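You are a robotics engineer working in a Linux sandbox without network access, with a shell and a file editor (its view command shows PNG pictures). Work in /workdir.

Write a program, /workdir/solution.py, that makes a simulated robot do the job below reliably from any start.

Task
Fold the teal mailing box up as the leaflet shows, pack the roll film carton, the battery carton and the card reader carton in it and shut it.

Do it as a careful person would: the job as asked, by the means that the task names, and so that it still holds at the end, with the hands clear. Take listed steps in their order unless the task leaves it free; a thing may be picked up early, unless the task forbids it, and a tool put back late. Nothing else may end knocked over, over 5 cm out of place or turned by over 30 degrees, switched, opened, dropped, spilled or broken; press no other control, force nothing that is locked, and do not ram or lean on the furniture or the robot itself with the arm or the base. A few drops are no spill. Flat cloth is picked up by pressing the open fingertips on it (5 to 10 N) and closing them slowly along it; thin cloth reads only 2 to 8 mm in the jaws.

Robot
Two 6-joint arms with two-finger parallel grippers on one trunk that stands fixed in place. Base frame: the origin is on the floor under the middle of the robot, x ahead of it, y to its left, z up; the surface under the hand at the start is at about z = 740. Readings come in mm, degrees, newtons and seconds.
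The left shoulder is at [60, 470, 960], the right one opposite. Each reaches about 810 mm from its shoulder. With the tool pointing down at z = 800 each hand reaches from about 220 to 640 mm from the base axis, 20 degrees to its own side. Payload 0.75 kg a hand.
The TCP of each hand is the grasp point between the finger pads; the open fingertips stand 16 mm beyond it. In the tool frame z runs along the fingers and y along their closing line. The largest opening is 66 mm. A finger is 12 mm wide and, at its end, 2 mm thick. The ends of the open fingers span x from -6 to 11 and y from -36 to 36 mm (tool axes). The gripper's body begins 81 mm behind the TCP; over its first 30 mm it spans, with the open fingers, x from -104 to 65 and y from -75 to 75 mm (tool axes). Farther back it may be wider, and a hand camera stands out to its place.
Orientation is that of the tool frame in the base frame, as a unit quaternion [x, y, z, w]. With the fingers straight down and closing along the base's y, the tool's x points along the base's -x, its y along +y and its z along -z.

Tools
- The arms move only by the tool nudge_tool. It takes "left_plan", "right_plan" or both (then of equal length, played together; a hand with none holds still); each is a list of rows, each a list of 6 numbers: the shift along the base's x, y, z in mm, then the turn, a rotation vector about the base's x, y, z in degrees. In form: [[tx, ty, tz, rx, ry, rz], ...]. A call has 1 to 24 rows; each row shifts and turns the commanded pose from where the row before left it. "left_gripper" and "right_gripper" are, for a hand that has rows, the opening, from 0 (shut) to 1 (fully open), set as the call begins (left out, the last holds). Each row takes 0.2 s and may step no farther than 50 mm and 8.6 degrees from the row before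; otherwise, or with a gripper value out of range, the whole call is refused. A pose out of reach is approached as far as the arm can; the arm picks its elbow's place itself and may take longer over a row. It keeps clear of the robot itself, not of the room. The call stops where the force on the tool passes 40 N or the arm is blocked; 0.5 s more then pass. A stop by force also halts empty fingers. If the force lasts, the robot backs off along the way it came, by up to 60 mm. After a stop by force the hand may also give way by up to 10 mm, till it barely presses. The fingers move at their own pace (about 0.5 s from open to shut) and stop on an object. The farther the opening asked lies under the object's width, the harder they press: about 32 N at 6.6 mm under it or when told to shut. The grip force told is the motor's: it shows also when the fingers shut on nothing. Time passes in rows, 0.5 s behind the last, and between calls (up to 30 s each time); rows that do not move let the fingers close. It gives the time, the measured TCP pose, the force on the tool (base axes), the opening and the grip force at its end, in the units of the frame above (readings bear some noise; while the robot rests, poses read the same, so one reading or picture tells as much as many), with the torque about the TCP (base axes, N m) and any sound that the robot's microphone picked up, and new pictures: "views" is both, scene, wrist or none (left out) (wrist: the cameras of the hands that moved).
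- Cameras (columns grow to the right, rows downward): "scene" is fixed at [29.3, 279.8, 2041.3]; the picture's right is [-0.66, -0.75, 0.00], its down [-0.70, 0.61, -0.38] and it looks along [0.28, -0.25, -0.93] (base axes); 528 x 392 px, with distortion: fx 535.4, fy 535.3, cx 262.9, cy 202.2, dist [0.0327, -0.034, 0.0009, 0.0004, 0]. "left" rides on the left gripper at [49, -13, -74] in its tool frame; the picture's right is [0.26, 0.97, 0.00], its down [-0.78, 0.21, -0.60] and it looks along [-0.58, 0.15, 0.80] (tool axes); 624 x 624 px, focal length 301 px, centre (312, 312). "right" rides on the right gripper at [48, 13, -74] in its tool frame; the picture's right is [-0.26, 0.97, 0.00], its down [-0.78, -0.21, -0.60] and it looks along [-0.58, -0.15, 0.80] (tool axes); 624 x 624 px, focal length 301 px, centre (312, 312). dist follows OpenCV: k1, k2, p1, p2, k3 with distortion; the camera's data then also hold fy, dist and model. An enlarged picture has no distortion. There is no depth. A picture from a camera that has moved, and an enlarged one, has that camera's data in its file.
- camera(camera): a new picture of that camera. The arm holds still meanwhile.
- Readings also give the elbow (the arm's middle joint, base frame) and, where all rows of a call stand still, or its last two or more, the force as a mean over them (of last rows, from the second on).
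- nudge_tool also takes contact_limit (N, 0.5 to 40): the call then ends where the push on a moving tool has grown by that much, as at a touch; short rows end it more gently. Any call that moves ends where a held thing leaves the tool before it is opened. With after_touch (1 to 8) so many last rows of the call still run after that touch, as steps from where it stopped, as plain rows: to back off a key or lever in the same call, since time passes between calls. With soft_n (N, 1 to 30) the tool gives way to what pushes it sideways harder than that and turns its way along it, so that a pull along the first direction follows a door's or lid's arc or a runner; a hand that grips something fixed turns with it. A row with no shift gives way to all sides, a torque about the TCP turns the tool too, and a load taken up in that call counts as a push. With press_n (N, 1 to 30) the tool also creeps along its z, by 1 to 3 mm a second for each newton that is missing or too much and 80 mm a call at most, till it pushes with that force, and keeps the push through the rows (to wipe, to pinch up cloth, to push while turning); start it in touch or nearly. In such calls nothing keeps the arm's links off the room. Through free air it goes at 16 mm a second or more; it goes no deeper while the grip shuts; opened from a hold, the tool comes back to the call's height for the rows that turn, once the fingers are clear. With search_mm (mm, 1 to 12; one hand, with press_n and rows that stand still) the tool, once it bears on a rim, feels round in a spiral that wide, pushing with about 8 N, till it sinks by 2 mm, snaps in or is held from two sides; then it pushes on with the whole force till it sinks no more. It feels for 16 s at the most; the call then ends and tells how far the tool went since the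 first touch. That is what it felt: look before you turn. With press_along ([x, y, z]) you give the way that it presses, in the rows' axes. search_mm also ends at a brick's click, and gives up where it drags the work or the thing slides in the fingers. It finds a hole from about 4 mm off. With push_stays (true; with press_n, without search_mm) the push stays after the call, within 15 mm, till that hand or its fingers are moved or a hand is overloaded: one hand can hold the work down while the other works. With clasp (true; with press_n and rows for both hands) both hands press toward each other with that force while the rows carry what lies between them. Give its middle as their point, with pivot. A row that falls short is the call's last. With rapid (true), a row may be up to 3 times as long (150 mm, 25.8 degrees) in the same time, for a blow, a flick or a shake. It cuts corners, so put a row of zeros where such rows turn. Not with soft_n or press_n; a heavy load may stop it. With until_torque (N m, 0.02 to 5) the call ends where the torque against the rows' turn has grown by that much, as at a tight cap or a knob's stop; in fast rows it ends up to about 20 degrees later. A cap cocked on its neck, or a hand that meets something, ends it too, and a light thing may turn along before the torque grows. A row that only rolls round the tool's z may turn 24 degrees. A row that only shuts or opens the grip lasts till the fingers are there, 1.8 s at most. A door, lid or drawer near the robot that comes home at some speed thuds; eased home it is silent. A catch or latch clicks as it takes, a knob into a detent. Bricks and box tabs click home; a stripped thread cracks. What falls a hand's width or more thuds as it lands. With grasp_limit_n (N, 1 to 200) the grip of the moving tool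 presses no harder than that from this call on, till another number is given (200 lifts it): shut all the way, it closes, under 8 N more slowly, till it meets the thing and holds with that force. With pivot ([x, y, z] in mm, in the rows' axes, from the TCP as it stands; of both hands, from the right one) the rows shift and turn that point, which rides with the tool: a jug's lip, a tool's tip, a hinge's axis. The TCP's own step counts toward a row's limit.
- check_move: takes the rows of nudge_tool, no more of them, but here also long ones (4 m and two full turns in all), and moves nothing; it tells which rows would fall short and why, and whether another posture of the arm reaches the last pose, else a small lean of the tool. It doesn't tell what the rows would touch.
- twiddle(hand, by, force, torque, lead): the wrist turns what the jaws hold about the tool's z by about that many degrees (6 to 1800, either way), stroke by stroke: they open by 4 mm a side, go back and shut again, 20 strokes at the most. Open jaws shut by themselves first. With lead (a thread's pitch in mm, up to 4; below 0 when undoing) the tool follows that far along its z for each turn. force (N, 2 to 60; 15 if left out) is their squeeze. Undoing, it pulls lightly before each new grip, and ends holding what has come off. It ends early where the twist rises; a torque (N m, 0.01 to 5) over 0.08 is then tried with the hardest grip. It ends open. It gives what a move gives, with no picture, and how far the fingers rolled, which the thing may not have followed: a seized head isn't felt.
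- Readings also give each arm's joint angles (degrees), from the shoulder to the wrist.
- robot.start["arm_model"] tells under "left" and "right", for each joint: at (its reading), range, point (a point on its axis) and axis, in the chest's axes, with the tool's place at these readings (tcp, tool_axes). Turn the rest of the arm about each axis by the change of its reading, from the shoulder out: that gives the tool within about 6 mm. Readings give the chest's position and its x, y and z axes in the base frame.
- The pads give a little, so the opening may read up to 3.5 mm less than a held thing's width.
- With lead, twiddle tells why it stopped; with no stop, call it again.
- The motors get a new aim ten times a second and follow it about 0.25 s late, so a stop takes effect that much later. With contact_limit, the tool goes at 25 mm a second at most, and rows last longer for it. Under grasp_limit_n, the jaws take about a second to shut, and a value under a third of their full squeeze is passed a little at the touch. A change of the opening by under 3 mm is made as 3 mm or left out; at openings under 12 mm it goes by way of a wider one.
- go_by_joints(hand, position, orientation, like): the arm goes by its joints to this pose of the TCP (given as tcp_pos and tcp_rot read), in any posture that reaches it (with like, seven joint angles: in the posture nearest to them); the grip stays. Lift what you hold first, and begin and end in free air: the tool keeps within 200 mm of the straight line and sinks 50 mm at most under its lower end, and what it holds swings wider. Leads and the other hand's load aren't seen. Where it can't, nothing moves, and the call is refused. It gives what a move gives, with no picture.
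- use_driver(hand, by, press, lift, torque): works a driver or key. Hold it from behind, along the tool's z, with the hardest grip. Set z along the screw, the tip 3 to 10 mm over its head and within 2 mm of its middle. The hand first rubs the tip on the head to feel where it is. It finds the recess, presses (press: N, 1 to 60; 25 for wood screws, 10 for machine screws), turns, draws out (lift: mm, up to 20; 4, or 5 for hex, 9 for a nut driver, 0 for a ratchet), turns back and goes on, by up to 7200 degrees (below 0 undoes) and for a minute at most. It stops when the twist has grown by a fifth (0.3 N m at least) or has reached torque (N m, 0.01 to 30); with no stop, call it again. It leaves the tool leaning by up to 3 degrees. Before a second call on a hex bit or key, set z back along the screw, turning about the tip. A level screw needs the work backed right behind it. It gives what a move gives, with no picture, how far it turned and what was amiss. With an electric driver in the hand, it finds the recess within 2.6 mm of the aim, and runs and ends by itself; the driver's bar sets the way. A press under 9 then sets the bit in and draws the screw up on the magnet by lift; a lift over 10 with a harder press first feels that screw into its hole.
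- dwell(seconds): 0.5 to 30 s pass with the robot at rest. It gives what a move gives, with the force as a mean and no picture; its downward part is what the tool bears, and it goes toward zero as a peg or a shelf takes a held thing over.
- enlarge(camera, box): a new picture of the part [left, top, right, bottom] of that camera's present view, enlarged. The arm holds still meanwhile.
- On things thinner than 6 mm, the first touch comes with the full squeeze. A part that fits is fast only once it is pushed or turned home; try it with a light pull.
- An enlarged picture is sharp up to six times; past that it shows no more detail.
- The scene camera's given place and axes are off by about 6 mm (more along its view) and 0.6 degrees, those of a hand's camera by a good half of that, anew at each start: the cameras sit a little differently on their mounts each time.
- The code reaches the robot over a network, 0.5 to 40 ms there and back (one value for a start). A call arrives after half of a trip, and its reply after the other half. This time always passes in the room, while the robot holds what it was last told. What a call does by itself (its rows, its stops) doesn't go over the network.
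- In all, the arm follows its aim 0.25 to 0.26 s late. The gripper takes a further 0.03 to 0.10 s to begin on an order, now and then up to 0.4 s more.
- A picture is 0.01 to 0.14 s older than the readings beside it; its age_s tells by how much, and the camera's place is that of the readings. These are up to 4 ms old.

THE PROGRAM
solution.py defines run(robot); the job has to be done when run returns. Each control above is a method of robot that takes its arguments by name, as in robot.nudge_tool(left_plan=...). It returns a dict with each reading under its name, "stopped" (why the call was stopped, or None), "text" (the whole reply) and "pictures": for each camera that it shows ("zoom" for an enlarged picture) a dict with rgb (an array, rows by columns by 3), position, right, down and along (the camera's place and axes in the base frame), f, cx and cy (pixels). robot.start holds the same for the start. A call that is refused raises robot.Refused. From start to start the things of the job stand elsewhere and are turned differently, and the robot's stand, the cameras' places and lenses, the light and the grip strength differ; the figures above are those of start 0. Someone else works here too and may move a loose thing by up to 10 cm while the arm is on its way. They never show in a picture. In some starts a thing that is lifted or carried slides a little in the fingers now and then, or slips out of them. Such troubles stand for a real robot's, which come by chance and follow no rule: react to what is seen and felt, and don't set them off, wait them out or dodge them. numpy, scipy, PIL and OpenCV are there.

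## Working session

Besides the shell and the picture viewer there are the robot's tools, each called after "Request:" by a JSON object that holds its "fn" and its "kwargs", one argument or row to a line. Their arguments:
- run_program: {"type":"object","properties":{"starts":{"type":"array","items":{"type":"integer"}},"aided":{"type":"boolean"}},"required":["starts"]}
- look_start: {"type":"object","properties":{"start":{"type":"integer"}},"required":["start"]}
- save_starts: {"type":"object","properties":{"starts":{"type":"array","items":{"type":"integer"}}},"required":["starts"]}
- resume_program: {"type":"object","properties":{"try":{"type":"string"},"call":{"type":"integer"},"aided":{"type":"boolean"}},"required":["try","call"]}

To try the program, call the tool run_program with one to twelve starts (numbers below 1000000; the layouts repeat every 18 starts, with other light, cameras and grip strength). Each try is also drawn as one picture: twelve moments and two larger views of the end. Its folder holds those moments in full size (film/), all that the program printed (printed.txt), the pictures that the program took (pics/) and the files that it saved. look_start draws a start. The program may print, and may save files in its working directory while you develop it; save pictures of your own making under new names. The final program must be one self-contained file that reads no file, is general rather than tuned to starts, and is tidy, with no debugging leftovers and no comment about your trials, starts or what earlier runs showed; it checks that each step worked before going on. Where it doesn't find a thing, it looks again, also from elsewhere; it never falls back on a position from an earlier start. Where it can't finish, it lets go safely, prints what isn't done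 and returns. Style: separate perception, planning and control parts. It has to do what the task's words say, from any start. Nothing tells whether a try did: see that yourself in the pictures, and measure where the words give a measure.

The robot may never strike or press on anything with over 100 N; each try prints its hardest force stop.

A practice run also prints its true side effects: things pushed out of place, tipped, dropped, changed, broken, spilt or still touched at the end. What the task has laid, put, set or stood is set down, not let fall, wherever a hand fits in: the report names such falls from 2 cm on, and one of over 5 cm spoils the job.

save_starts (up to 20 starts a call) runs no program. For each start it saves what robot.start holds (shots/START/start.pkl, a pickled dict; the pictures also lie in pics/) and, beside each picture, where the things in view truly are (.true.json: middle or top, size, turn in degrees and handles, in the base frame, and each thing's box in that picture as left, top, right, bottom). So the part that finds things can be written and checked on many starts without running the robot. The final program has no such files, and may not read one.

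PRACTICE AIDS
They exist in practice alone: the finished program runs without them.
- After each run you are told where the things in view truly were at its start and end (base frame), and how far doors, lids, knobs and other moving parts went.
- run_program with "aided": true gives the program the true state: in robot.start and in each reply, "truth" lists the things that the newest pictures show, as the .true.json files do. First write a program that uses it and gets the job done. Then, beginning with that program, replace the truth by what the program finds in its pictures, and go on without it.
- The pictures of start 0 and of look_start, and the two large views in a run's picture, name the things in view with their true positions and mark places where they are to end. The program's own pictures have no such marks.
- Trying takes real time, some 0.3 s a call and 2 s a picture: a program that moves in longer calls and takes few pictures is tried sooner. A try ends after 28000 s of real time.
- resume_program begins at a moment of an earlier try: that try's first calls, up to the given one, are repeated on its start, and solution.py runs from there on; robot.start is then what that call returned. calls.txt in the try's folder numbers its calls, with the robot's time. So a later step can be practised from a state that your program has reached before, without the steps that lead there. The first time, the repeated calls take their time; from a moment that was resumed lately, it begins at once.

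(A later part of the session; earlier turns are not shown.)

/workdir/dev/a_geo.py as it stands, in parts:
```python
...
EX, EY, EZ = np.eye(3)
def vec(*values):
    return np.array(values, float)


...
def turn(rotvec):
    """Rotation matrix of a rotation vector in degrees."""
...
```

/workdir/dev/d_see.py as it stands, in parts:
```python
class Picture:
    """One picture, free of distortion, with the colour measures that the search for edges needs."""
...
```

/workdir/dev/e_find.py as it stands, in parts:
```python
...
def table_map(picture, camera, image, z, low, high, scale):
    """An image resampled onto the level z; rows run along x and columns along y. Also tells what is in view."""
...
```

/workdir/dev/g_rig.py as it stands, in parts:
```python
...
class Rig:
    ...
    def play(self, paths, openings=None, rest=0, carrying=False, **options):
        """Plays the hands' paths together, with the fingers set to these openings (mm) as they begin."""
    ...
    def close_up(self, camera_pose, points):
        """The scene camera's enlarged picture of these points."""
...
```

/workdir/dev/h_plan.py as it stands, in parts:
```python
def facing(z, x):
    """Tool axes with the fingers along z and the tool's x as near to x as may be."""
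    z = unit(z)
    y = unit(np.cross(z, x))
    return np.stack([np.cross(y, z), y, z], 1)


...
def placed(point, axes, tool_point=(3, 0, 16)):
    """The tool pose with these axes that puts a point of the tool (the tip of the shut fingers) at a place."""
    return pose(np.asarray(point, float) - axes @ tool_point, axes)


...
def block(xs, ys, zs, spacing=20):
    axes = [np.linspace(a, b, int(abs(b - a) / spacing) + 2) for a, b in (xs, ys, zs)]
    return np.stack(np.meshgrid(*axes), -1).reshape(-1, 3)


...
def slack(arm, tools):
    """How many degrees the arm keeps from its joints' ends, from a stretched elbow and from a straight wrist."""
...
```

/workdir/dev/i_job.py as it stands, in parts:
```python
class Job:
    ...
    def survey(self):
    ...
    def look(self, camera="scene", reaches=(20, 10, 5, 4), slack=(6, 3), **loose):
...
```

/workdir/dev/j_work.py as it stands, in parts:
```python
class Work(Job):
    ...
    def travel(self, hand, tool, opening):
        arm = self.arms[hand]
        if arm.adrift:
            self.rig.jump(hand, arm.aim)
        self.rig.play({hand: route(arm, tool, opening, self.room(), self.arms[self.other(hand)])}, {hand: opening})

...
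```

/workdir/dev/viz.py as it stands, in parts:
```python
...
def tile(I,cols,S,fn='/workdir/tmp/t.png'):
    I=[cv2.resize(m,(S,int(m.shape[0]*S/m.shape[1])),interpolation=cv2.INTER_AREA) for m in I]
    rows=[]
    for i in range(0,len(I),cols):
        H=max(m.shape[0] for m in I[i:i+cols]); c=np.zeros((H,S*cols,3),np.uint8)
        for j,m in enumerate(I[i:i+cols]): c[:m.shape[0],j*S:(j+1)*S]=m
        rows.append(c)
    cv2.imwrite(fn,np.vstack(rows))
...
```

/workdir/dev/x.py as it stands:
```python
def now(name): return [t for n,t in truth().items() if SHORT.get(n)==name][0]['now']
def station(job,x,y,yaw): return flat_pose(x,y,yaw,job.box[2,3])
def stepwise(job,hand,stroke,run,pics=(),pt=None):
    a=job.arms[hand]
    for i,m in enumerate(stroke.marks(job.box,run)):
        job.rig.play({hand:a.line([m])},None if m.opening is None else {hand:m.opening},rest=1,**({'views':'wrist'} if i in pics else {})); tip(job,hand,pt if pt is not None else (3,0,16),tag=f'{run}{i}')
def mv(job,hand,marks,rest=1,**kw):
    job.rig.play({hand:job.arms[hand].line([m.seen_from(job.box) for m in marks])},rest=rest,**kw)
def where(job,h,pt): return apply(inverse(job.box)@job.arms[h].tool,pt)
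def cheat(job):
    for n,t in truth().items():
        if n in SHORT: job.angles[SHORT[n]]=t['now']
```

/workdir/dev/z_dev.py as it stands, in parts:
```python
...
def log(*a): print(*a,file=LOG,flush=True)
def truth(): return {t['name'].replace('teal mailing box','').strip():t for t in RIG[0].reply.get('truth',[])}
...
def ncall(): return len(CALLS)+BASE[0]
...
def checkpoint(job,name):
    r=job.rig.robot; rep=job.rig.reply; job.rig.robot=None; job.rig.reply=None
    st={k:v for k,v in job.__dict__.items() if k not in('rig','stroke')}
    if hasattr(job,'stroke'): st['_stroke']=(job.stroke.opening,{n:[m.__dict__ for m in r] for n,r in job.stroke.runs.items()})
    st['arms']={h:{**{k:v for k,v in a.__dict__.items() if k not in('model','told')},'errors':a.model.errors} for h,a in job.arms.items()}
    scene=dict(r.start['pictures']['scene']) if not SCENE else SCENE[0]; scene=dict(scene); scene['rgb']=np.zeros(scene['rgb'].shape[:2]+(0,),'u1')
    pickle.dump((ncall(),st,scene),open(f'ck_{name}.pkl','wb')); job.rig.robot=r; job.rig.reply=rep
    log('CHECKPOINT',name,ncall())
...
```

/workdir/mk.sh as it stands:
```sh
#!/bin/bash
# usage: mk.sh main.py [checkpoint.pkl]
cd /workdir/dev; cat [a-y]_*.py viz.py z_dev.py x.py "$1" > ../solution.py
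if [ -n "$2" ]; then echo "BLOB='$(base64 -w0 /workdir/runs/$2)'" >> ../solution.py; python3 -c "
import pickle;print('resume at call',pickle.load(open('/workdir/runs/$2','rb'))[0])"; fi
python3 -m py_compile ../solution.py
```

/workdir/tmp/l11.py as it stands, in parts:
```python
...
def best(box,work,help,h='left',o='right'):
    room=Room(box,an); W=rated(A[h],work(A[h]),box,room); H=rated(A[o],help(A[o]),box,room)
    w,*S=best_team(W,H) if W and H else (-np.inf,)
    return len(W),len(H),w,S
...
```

View /workdir/tmp/t.png

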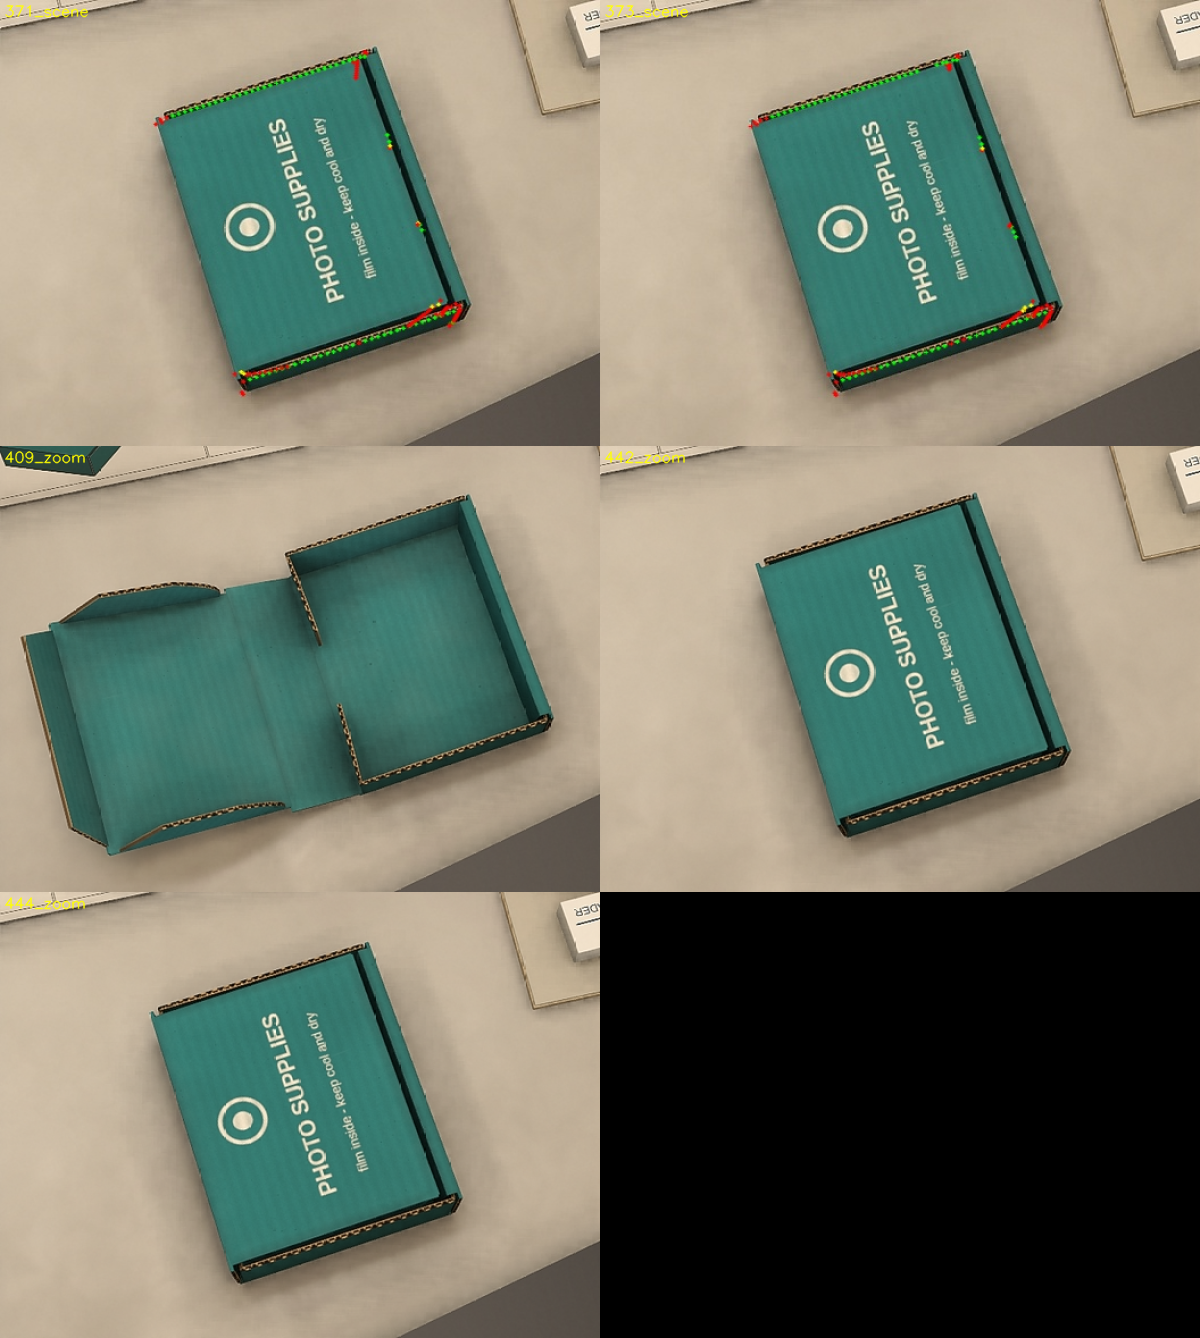

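```bash
cd /workdir
cat dev/d_see.py dev/e_find.py dev/viz.py dev/off.py
```

```text
class Picture:
    """One picture, free of distortion, with the colour measures that the search for edges needs."""

    def __init__(self, data):
        rgb = np.ascontiguousarray(data["rgb"])
        self.f, self.cx, self.cy = data["f"], data["cx"] - 0.5, data["cy"] - 0.5
        if data.get("dist") is not None:
            matrix = np.array([[self.f, 0, self.cx], [0, self.f, self.cy], [0, 0, 1]])
            rgb = cv2.undistort(rgb, matrix, np.array(data["dist"], float))
        axes = np.stack([data["right"], data["down"], data["along"]], 1)
        self.told_pose = pose(data["position"], Rotation.from_matrix(axes).as_matrix())
        self.rgb = rgb
        self.height, self.width = rgb.shape[:2]
        smooth = cv2.GaussianBlur(rgb.astype(np.float32), (0, 0), 0.7)
        r, g, b = cv2.split(smooth)
        self.grey = (r + g + b) / 3
        self.chroma = (g + b) / 2 - r
        self.tealness = self.chroma / (self.grey + 12)
        self.teal = self.tealness > 0.25
        self.card_grey = np.percentile(self.grey[self.teal], 70) if self.teal.any() else 100.0
        dark = (self.tealness < 0.2) & (self.grey < 0.95 * self.card_grey)
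        bulk = cv2.morphologyEx(dark.astype(np.uint8), cv2.MORPH_OPEN, disc(6))
        self.hidden = cv2.dilate(bulk, disc(3)) > 0

    def project(self, camera, points):
        p = apply(inverse(camera), points)
        depth = np.maximum(p[..., 2], 1e-3)
        return np.stack([self.cx + self.f * p[..., 0] / depth, self.cy + self.f * p[..., 1] / depth], -1)

    def onto_level(self, camera, pixels, z):
        """Where the rays through these pixels meet the level z."""
        pixels = np.asarray(pixels, float)
        rays = np.stack([(pixels[..., 0] - self.cx) / self.f, (pixels[..., 1] - self.cy) / self.f,
                         np.ones(pixels.shape[:-1])], -1) @ camera[:3, :3].T
        return camera[:3, 3] + rays * ((z - camera[2, 3]) / rays[..., 2:])

    def holds(self, pixels, border=3):
        return ((pixels[..., 0] > border) & (pixels[..., 0] < self.width - 1 - border)
                & (pixels[..., 1] > border) & (pixels[..., 1] < self.height - 1 - border))

    @staticmethod
    def sample(image, pixels):
        grid = np.atleast_2d(pixels[..., 0]).astype(np.float32), np.atleast_2d(pixels[..., 1]).astype(np.float32)
        values = cv2.remap(image.astype(np.float32), *grid, cv2.INTER_LINEAR, borderMode=cv2.BORDER_REPLICATE)
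        return values.reshape(pixels.shape[:-1])


def disc(radius):
    return cv2.getStructuringElement(cv2.MORPH_ELLIPSE, (2 * radius + 1, 2 * radius + 1))


def first_card(poses, eye, points):
    """For the rays from the eye through the points: the fraction of the way at which each meets card first."""
    nearest = np.full(len(points), np.inf)
    for name, m in poses.items():
        back = inverse(m)
        e, p = apply(back, eye), apply(back, points)
        face = CARD if e[2] > CARD / 2 else 0.0
        s = (face - e[2]) / (p[:, 2] - e[2] + 1e-9)
        at = e[:2] + s[:, None] * (p[:, :2] - e[:2])
        outline = PANELS[name][3]
        near = np.flatnonzero((s > 0) & (at > outline.min(0)).all(1) & (at < outline.max(0)).all(1))
        hit = inside(outline, at[near])
        for slot in SLOTS if name == "base" else []:
            hit &= ~inside(slot, at[near])
        nearest[near[hit]] = np.minimum(nearest[near[hit]], s[near[hit]])
    return nearest


def visible_edges(picture, camera, box, angles):
    """The points of the cut edges in view: panel, point on the flat blank, outward normal in the picture,
    and whether the card's colour ends there (else more card lies behind)."""
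    poses = {name: box @ m for name, m in panel_poses(angles).items()}
    eye = camera[:3, 3]
    names, local, world, along, outward, rim = [], [], [], [], [], []
    for name, (points, normals) in EDGES.items():
        m = poses[name]
        e = apply(inverse(m), eye)
        p = np.c_[points, np.full(len(points), CARD if e[2] > CARD / 2 else 0.0)]
        n = np.c_[normals, np.zeros(len(points))]
        distance = np.linalg.norm(e - p, axis=1)
        keep = abs(e[2] - CARD / 2) / distance > 0.06
        names += [name] * keep.sum()
        local.append(p[keep])
        world.append(apply(m, p[keep]))
        outward.append(n[keep] @ m[:3, :3].T)
        along.append(np.cross(n[keep], EZ) @ m[:3, :3].T)
        rim.append((((e - p) * n).sum(1) / distance * CARD * picture.f / distance)[keep])
    names = np.array(names)
    local, world, along, outward, rim = map(np.concatenate, (local, world, along, outward, rim))
    pixels = picture.project(camera, world)
    tangent = picture.project(camera, world + 0.1 * along) - pixels
    normal = np.c_[tangent[:, 1], -tangent[:, 0]] / (np.linalg.norm(tangent, axis=1)[:, None] + 1e-9)
    normal *= np.sign(((picture.project(camera, world + 0.1 * outward) - pixels) * normal).sum(1))[:, None]
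    depth = apply(inverse(camera), world)[:, 2]
    keep = picture.holds(pixels) & (depth > 20)
    names, local, world, normal, rim, depth = (a[keep] for a in (names, local, world, normal, rim, depth))
    keep = first_card(poses, eye, world) > 1 - 1.5 / depth
    beyond = world + (normal @ camera[:3, :2].T) * (2.5 * depth / picture.f)[:, None]
    ends = (rim > 1.5) | np.isinf(first_card(poses, eye, beyond))
    return names[keep], local[keep], normal[keep], ends[keep]


def edge_candidates(picture, pixels, normal, ends, reach, count=3):
    """Offsets along the normals (px) at which the card's face seems to end; NaN where there is none."""
    steps = np.arange(-reach - 3, reach + 4)
    line = pixels[:, None] + steps[None, :, None] * normal[:, None]
    side = np.c_[normal[:, 1], -normal[:, 0]][:, None]
    chroma, grey, tealness = (sum(picture.sample(image, line + k * side) for k in (-1.5, 0, 1.5)) / 3
                              for image in (picture.chroma, picture.grey, picture.tealness))
    blocked = (picture.sample(picture.hidden, line) > 0) | ~picture.holds(line, 1)
    fall = (chroma[:, 1:-3] - chroma[:, 3:-1]) / (np.maximum(chroma[:, :-4], 0) + 10)
    step = np.abs(grey[:, 1:-3] - grey[:, 3:-1]) / (grey[:, 2:-2] + 10)
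    valid = (tealness[:, :-4] > 0.25) & ~blocked[:, 2:-2] & ~blocked[:, 4:]
    sharp = np.where(ends[:, None], chroma[:, 1:-3] - chroma[:, 3:-1], np.abs(grey[:, 1:-3] - grey[:, 3:-1]))
    score = np.where(ends[:, None], fall / 0.16, np.where(tealness[:, 4:] > 0.25, step / 0.07, 0))
    left, middle, right = sharp[:, :-2], sharp[:, 1:-1], sharp[:, 2:]
    peak = (middle >= left) & (middle > right) & valid[:, 1:-1] & (score[:, 1:-1] > 1)
    offset = steps[3:-3] + np.clip(0.5 * (left - right) / np.minimum(left - 2 * middle + right, -1e-6), -0.5, 0.5)
    order = np.argsort(np.where(peak, np.abs(offset), np.inf), 1)[:, :count]
    return np.take_along_axis(np.where(peak, offset, np.nan), order, 1)


def ancestors(name):
    return [] if name == "base" else [name] + ancestors(PANELS[name][0])


class Fit:
    """Fits the card's model to a picture. The unknowns are a shift and turn of the camera (in its own axes),
    a shift and turn of the box (in its own axes), and the angles of the creases."""

    def __init__(self, picture, camera, box, angles, spread):
        self.picture, self.start = picture, (camera, box, dict(angles))
        self.prior = np.linalg.inv(spread + 1e-8 * np.eye(len(spread)))
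        self.x = np.zeros(12 + len(CREASES))
        self.information = np.zeros_like(self.prior)

    def state(self):
        camera, box, angles = self.start
        x = self.x
        return (camera @ pose(x[:3], turn(x[3:6])), box @ pose(x[6:9], turn(x[9:12])),
                {name: angles.get(name, 0.0) + x[12 + i] for i, name in enumerate(CREASES)})

    def linearise(self, names, local, normal):
        camera, box, angles = self.state()
        poses = {name: box @ m for name, m in panel_poses(angles).items()}
        world = np.zeros_like(local)
        for name in set(names):
            world[names == name] = apply(poses[name], local[names == name])
        p = apply(inverse(camera), world)
        pull = np.c_[normal, -(normal * p[:, :2]).sum(1) / p[:, 2]] * (self.picture.f / p[:, 2:])
        pull_world = pull @ camera[:3, :3].T
        jacobian = np.zeros((len(p), len(self.x)))
        jacobian[:, :3] = -pull
        jacobian[:, 3:6] = -np.radians(np.cross(p, pull))
        jacobian[:, 6:9] = pull_world @ box[:3, :3]
        jacobian[:, 9:12] = np.radians(np.cross(world - box[:3, 3], pull_world) @ box[:3, :3])
        for name in set(names):
            rows = names == name
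            for crease in ancestors(name):
                _, point, axis, _ = PANELS[crease]
                arm = world[rows] - apply(poses[crease], point)
                jacobian[rows, 12 + CREASES.index(crease)] = np.radians(
                    np.cross(arm, pull_world[rows]) @ (poses[crease][:3, :3] @ axis))
        return self.picture.project(camera, world), jacobian

    def run(self, reaches=(16, 8, 4)):
        for reach in reaches:
            names, local, normal, ends = visible_edges(self.picture, *self.state())
            self.names, self.matched, self.shown = names, np.zeros(len(names), bool), np.zeros(len(names), bool)
            if len(names) < 10:
                return self
            origin, _ = self.linearise(names, local, normal)
            found = edge_candidates(self.picture, origin, normal, ends, reach)
            for scale in reach * vec(0.6, 0.45, 0.3, 0.25):
                pixels, jacobian = self.linearise(names, local, normal)
                misses = np.nan_to_num(found - ((pixels - origin) * normal).sum(1)[:, None], nan=1e3)
                miss = misses[np.arange(len(misses)), np.abs(misses).argmin(1)]
                weight = np.where(ends, 1.0, 0.5) / (1 + (miss / scale) ** 2) ** 2 / (1.0 + scale) ** 2
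                self.information = jacobian.T @ (weight[:, None] * jacobian)
                self.x += np.linalg.solve(self.information + self.prior,
                                          jacobian.T @ (weight * miss) - self.prior @ self.x)
            self.pixels, self.miss, self.ends = pixels, miss, ends
            self.shown = self.picture.sample(self.picture.hidden, pixels) == 0
            self.matched = (np.abs(miss) < 1.5) & self.shown
        return self

    def spread(self):
        return np.linalg.inv(self.information + self.prior)

    def share(self, *panels):
        """The share of the edges in plain view that were found where the model has them."""
        rows = self.shown & (np.isin(self.names, panels) if panels else True)
        return (self.matched & rows).sum() / max(rows.sum(), 8)


def silhouette(picture, camera, box, angles, origin, scale, size):
    """The card as the camera sees it, drawn on a map of the table."""
    mask = np.zeros((size, size), np.uint8)
    eye = camera[:3, 3]
    for name, m in panel_poses(angles).items():
        outline = PANELS[name][3]
        p = apply(box @ m, np.c_[outline, np.full(len(outline), CARD / 2)])
        p = eye + (p - eye) * (box[2, 3] - eye[2]) / (p[:, 2:] - eye[2])
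        cv2.fillPoly(mask, [np.round((p[:, 1::-1] - origin[::-1]) / scale * 16).astype(np.int32)], 1, shift=4)
    return mask


def table_map(picture, camera, image, z, low, high, scale):
    """An image resampled onto the level z; rows run along x and columns along y. Also tells what is in view."""
    x, y = np.meshgrid(np.arange(low[0], high[0], scale), np.arange(low[1], high[1], scale), indexing="ij")
    points = np.stack([x, y, np.full(x.shape, z)], -1)
    pixels = picture.project(camera, points).astype(np.float32)
    values = cv2.remap(image.astype(np.float32), pixels[..., 0], pixels[..., 1], cv2.INTER_LINEAR)
    return values, picture.holds(pixels, 0)


def search_box(picture, camera, angles, z, yaws, scale=4.0, half=400.0):
    """The pose on the table at which the card's silhouette covers the teal in the picture best."""
    low, high = vec(150, -250) - half, vec(650, 450) + half
    evidence = np.where(picture.teal, 1.0, np.where(picture.hidden, 0.0, -1.0))
    evidence, in_view = table_map(picture, camera, evidence, z, low, high, scale)
    evidence *= in_view
    middle, best = vec(380, 100), (-np.inf, None)
    for yaw in yaws:
        shape = silhouette(picture, camera, flat_pose(*middle, yaw, z), angles, middle - half, scale,
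                           int(2 * half / scale))
        template = 2.0 * shape - cv2.dilate(shape, disc(4))
        _, score, _, (column, row) = cv2.minMaxLoc(
            cv2.matchTemplate(evidence, template.astype(np.float32), cv2.TM_CCORR))
        if score > best[0]:
            best = score, flat_pose(*(low + half + scale * vec(row, column)), yaw, z)
    return best[1]


def spread_of(camera=(0, 0), box=(0, 0), lift=(0, 0), **angles):
    """Covariance for a Fit from the deviations of the camera (mm, degrees), of the box along the table,
    of the box off the table, and of the creases."""
    sigma = np.r_[[camera[0]] * 3, [camera[1]] * 3, box[0], box[0], lift[0], lift[1], lift[1], box[1],
                  [angles.get(name, 0.0) for name in CREASES]]
    return np.diag(sigma ** 2)


def nominal_mount(hand):
    s = -1 if hand == "left" else 1
    axes = np.array([[-0.2562 * s, 0.9666, 0], [-0.776, -0.206 * s, -0.596], [-0.5763, -0.1526 * s, 0.8028]])
    return pose((48.8, 12.85 * s, -73.05), Rotation.from_matrix(axes.T).as_matrix())


class ArmModel:
    """How an arm and its camera truly stand for given joint readings."""

    PRIOR = np.r_[0.7, 0.5, 0.5, 3, 3, 3, [3] * 3, [0.3] * 3, 3, 3, 1.5]

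    def __init__(self, hand, errors=np.zeros(15)):
        self.errors = errors
        self.offset = errors[:6]
        self.mount = nominal_mount(hand) @ pose(errors[6:9], turn(errors[9:12]))
        self.kin = Kinematics(hand)
        self.kin.shoulder = self.kin.shoulder + errors[12:]

    def camera(self, readings):
        return self.kin.forward(readings + self.offset) @ self.mount


def calibrate(sightings, box):
    """Fits both arms' errors and the blank's pose to sightings (hand, joint readings, camera pose in the
    blank's frame, its covariance). Returns the arms' models, the blank's pose and each sighting's misfit."""
    noise = np.diag(vec(0.3, 0.3, 0.3, 0.07, 0.07, 0.07) ** 2)
    weights = [np.linalg.cholesky(np.linalg.inv(0.1 * s[3] + noise)).T for s in sightings]
    prior = np.r_[ArmModel.PRIOR, ArmModel.PRIOR, 15, 15, 2, 3]

    def unpack(x):
        models = {hand: ArmModel(hand, x[15 * i:15 * i + 15]) for i, hand in enumerate(HANDS)}
        return models, box @ pose(x[30:33], turn(EZ * x[33]))

    def misfits(x):
        models, blank = unpack(x)
        gaps = [inverse(blank @ seen) @ models[hand].camera(readings) for hand, readings, seen, _ in sightings]
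        return np.array([w @ np.r_[gap[:3, 3], rotvec(gap)] for w, gap in zip(weights, gaps)])

    x = least_squares(lambda x: np.r_[misfits(x).ravel(), x / prior], np.zeros(len(prior)), x_scale=prior,
                      loss="soft_l1", f_scale=2.0, ftol=1e-4).x
    return *unpack(x), np.linalg.norm(misfits(x), axis=1)


def draw_fit(fit,scale=1):
    m=cv2.resize(fit.picture.rgb[:,:,::-1],None,fx=scale,fy=scale).copy()
    if hasattr(fit,'pixels'):
      for p,ok,sh,e in zip(fit.pixels,fit.matched,fit.shown,fit.ends):
        cv2.circle(m,tuple(int(round(x*16)) for x in (p+.5)*scale-.5),20,((0,255,0) if e else (0,255,255)) if ok else ((0,0,255) if sh else (255,0,0)),-1,cv2.LINE_AA,4)
    return m
def tile(I,cols,S,fn='/workdir/tmp/t.png'):
    I=[cv2.resize(m,(S,int(m.shape[0]*S/m.shape[1])),interpolation=cv2.INTER_AREA) for m in I]
    rows=[]
    for i in range(0,len(I),cols):
        H=max(m.shape[0] for m in I[i:i+cols]); c=np.zeros((H,S*cols,3),np.uint8)
        for j,m in enumerate(I[i:i+cols]): c[:m.shape[0],j*S:(j+1)*S]=m
        rows.append(c)
    cv2.imwrite(fn,np.vstack(rows))
def load_pic(path):
    import json
    c=json.load(open(path[:-4]+'.json')); c['rgb']=cv2.imread(path)[:,:,::-1]; return c
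np.set_printoptions(precision=1,suppress=True,linewidth=220)
import glob,time,pickle,sys
exec(''.join(open(f).read() for f in sorted(glob.glob('/workdir/dev/[a-y]_*.py'))+['/workdir/dev/viz.py']))
def rundir(run): return sorted(glob.glob('/workdir/runs/'+('' if run=='last' else run)+'*'))[-1]
def loadlog(run): return pickle.load(open(rundir(run)+'/log.pkl','rb'))
def pic(p):
    p=dict(p); p['rgb']=cv2.imdecode(p['rgb'],1); return Picture(p)
def meas(r,h): return pose(r[h+'_tcp_pos'],Rotation.from_quat(r[h+'_tcp_rot']).as_matrix())
def joints(r,h):
    a=Arm(h); a.update(r); return a.readings
```

```bash
cd /workdir; ls shots | tr '\n' ' '; cat > tmp/c1.py <<'E'
exec(open('dev/off.py').read())
import json
I=[]
for s in sorted(map(int,__import__('os').listdir('shots'))):
    st=pickle.load(open(f'shots/{s}/start.pkl','rb')); p=Picture(st['pictures']['scene'])
    T={t['name']:t for t in json.load(open(glob.glob(f'shots/{s}/pics/*scene.true.json')[0]))['things']} if 0 else None
    im=np.dstack([table_map(p,p.told_pose,p.rgb[:,:,c],765,(220,-520),(720,0),1.6)[0] for c in (2,1,0)]).astype('u1')[::-1,::-1].copy()
    cv2.putText(im,str(s),(4,16),0,.6,(0,255,255)); I.append(im)
tile(I,6,270)
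E
python3 tmp/c1.py; head -c 900 shots/5/pics/*scene.true.json
```

```text
0 1 10 11 12 13 14 15 16 17 2 3 4 5 6 7 8 9 {"time_s": 0.0, "things": [{"name": "teal mailing box", "centre": [352.0, 77.0, 741.0], "size": [173.0, 143.0, 3.0], "yaw": -2.0, "tilt": 0, "foot_top_z": [740.0, 743.0], "box": [210, 204, 286, 295]}, {"name": "roll film carton", "centre": [536.0, -252.0, 762.0], "size": [75.0, 28.0, 28.0], "yaw": 82.0, "tilt": 0, "foot_top_z": [748.0, 776.0], "box": [317, 115, 350, 137]}, {"name": "teal mailing box inside", "top": [352.0, 79.0, 743.0], "size": [146.0, 106.0], "yaw": -2.0}, {"name": "battery carton", "centre": [453.0, -230.0, 759.0], "size": [60.0, 42.0, 22.0], "yaw": 73.0, "tilt": 0, "foot_top_z": [748.0, 770.0], "box": [327, 146, 356, 168]}, {"name": "card reader carton", "centre": [369.0, -217.0, 758.0], "size": [68.0, 38.0, 20.0], "yaw": 81.0, "tilt": 0, "foot_top_z": [748.0, 768.0], "box": [336, 177, 370, 201]}, {"name": "teal mailing box front wall", "centre": [348.0, -21.0, 741.0]
```

View /workdir/tmp/t.png

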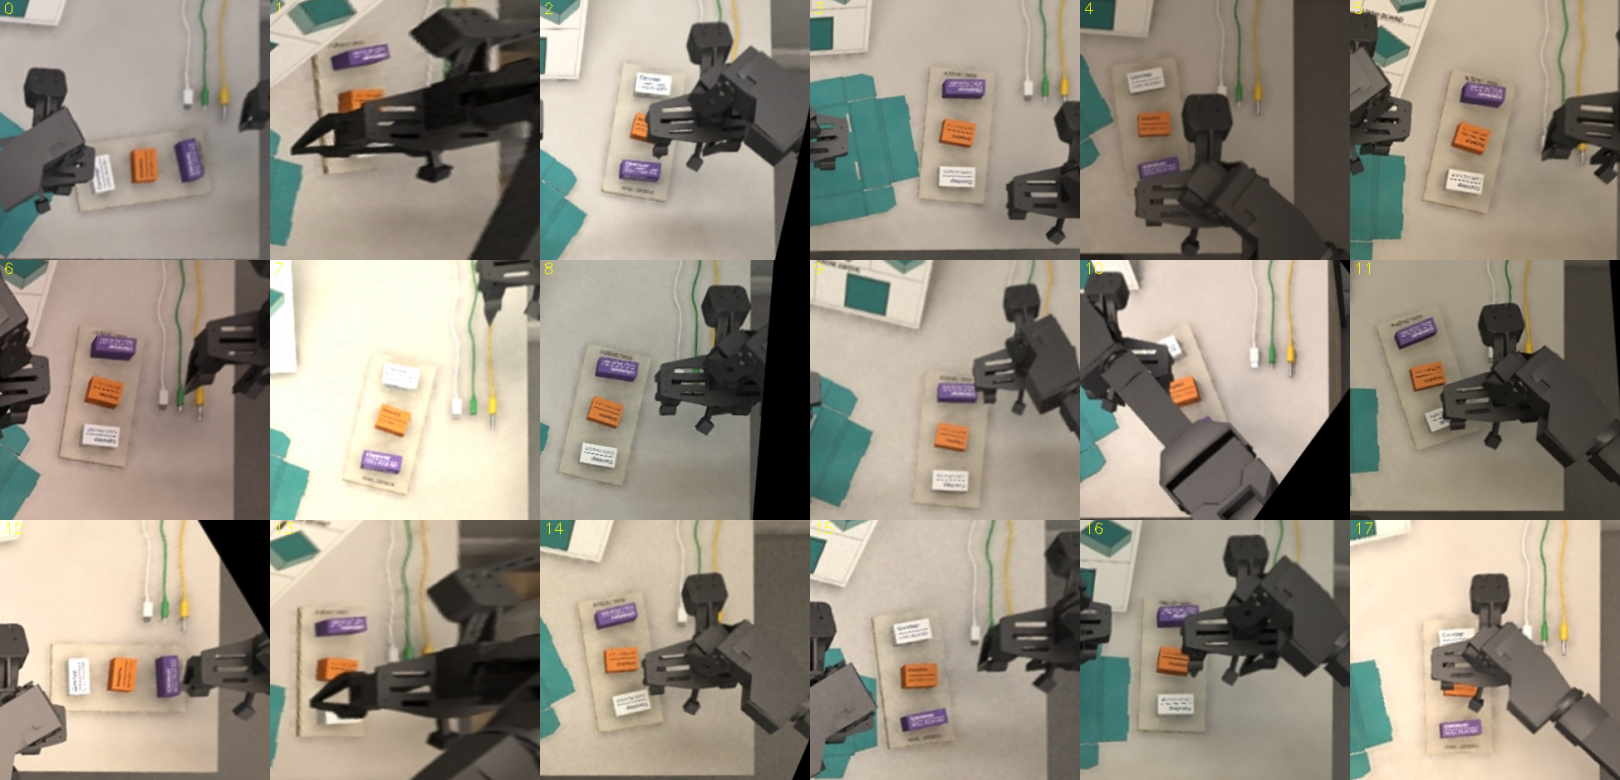

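```bash
cd /workdir; cat > dev/m1.py <<'E'
def main(job):
    log('wall',time.time())
    job.survey()
    job.look()
    job.rig.close_up(job.scene, block((240,660),(-440,-60),(760,760),200))
    T=truth(); log('scene',job.scene.tolist())
    checkpoint(job,'survey')
    arm=job.arms['right']
    for n in ('roll film carton','battery carton','card reader carton'):
        t=T[n]; c=vec(*t['centre']); best=None
        for lean,flip in product((0,12,-12,24,-24),(1,-1)):
            axes=turn(EZ*t['yaw'])@turn(EY*lean)@facing(-EZ,flip*EX)
            tool=placed(c+70*EZ,axes); s=min(slack(arm,[tool,placed(c,axes)]),16)-abs(lean)/6
            if best is None or s>best[0]: best=s,tool
        job.travel('right',best[1],66); job.rig.play({'right':[arm.stance]},rest=1,views='wrist')
        log(ncall(),n,round(best[0]),t['centre'],t['yaw'])
    log('wall',time.time())
E
./mk.sh m1.py; nproc
```

```text
2
```

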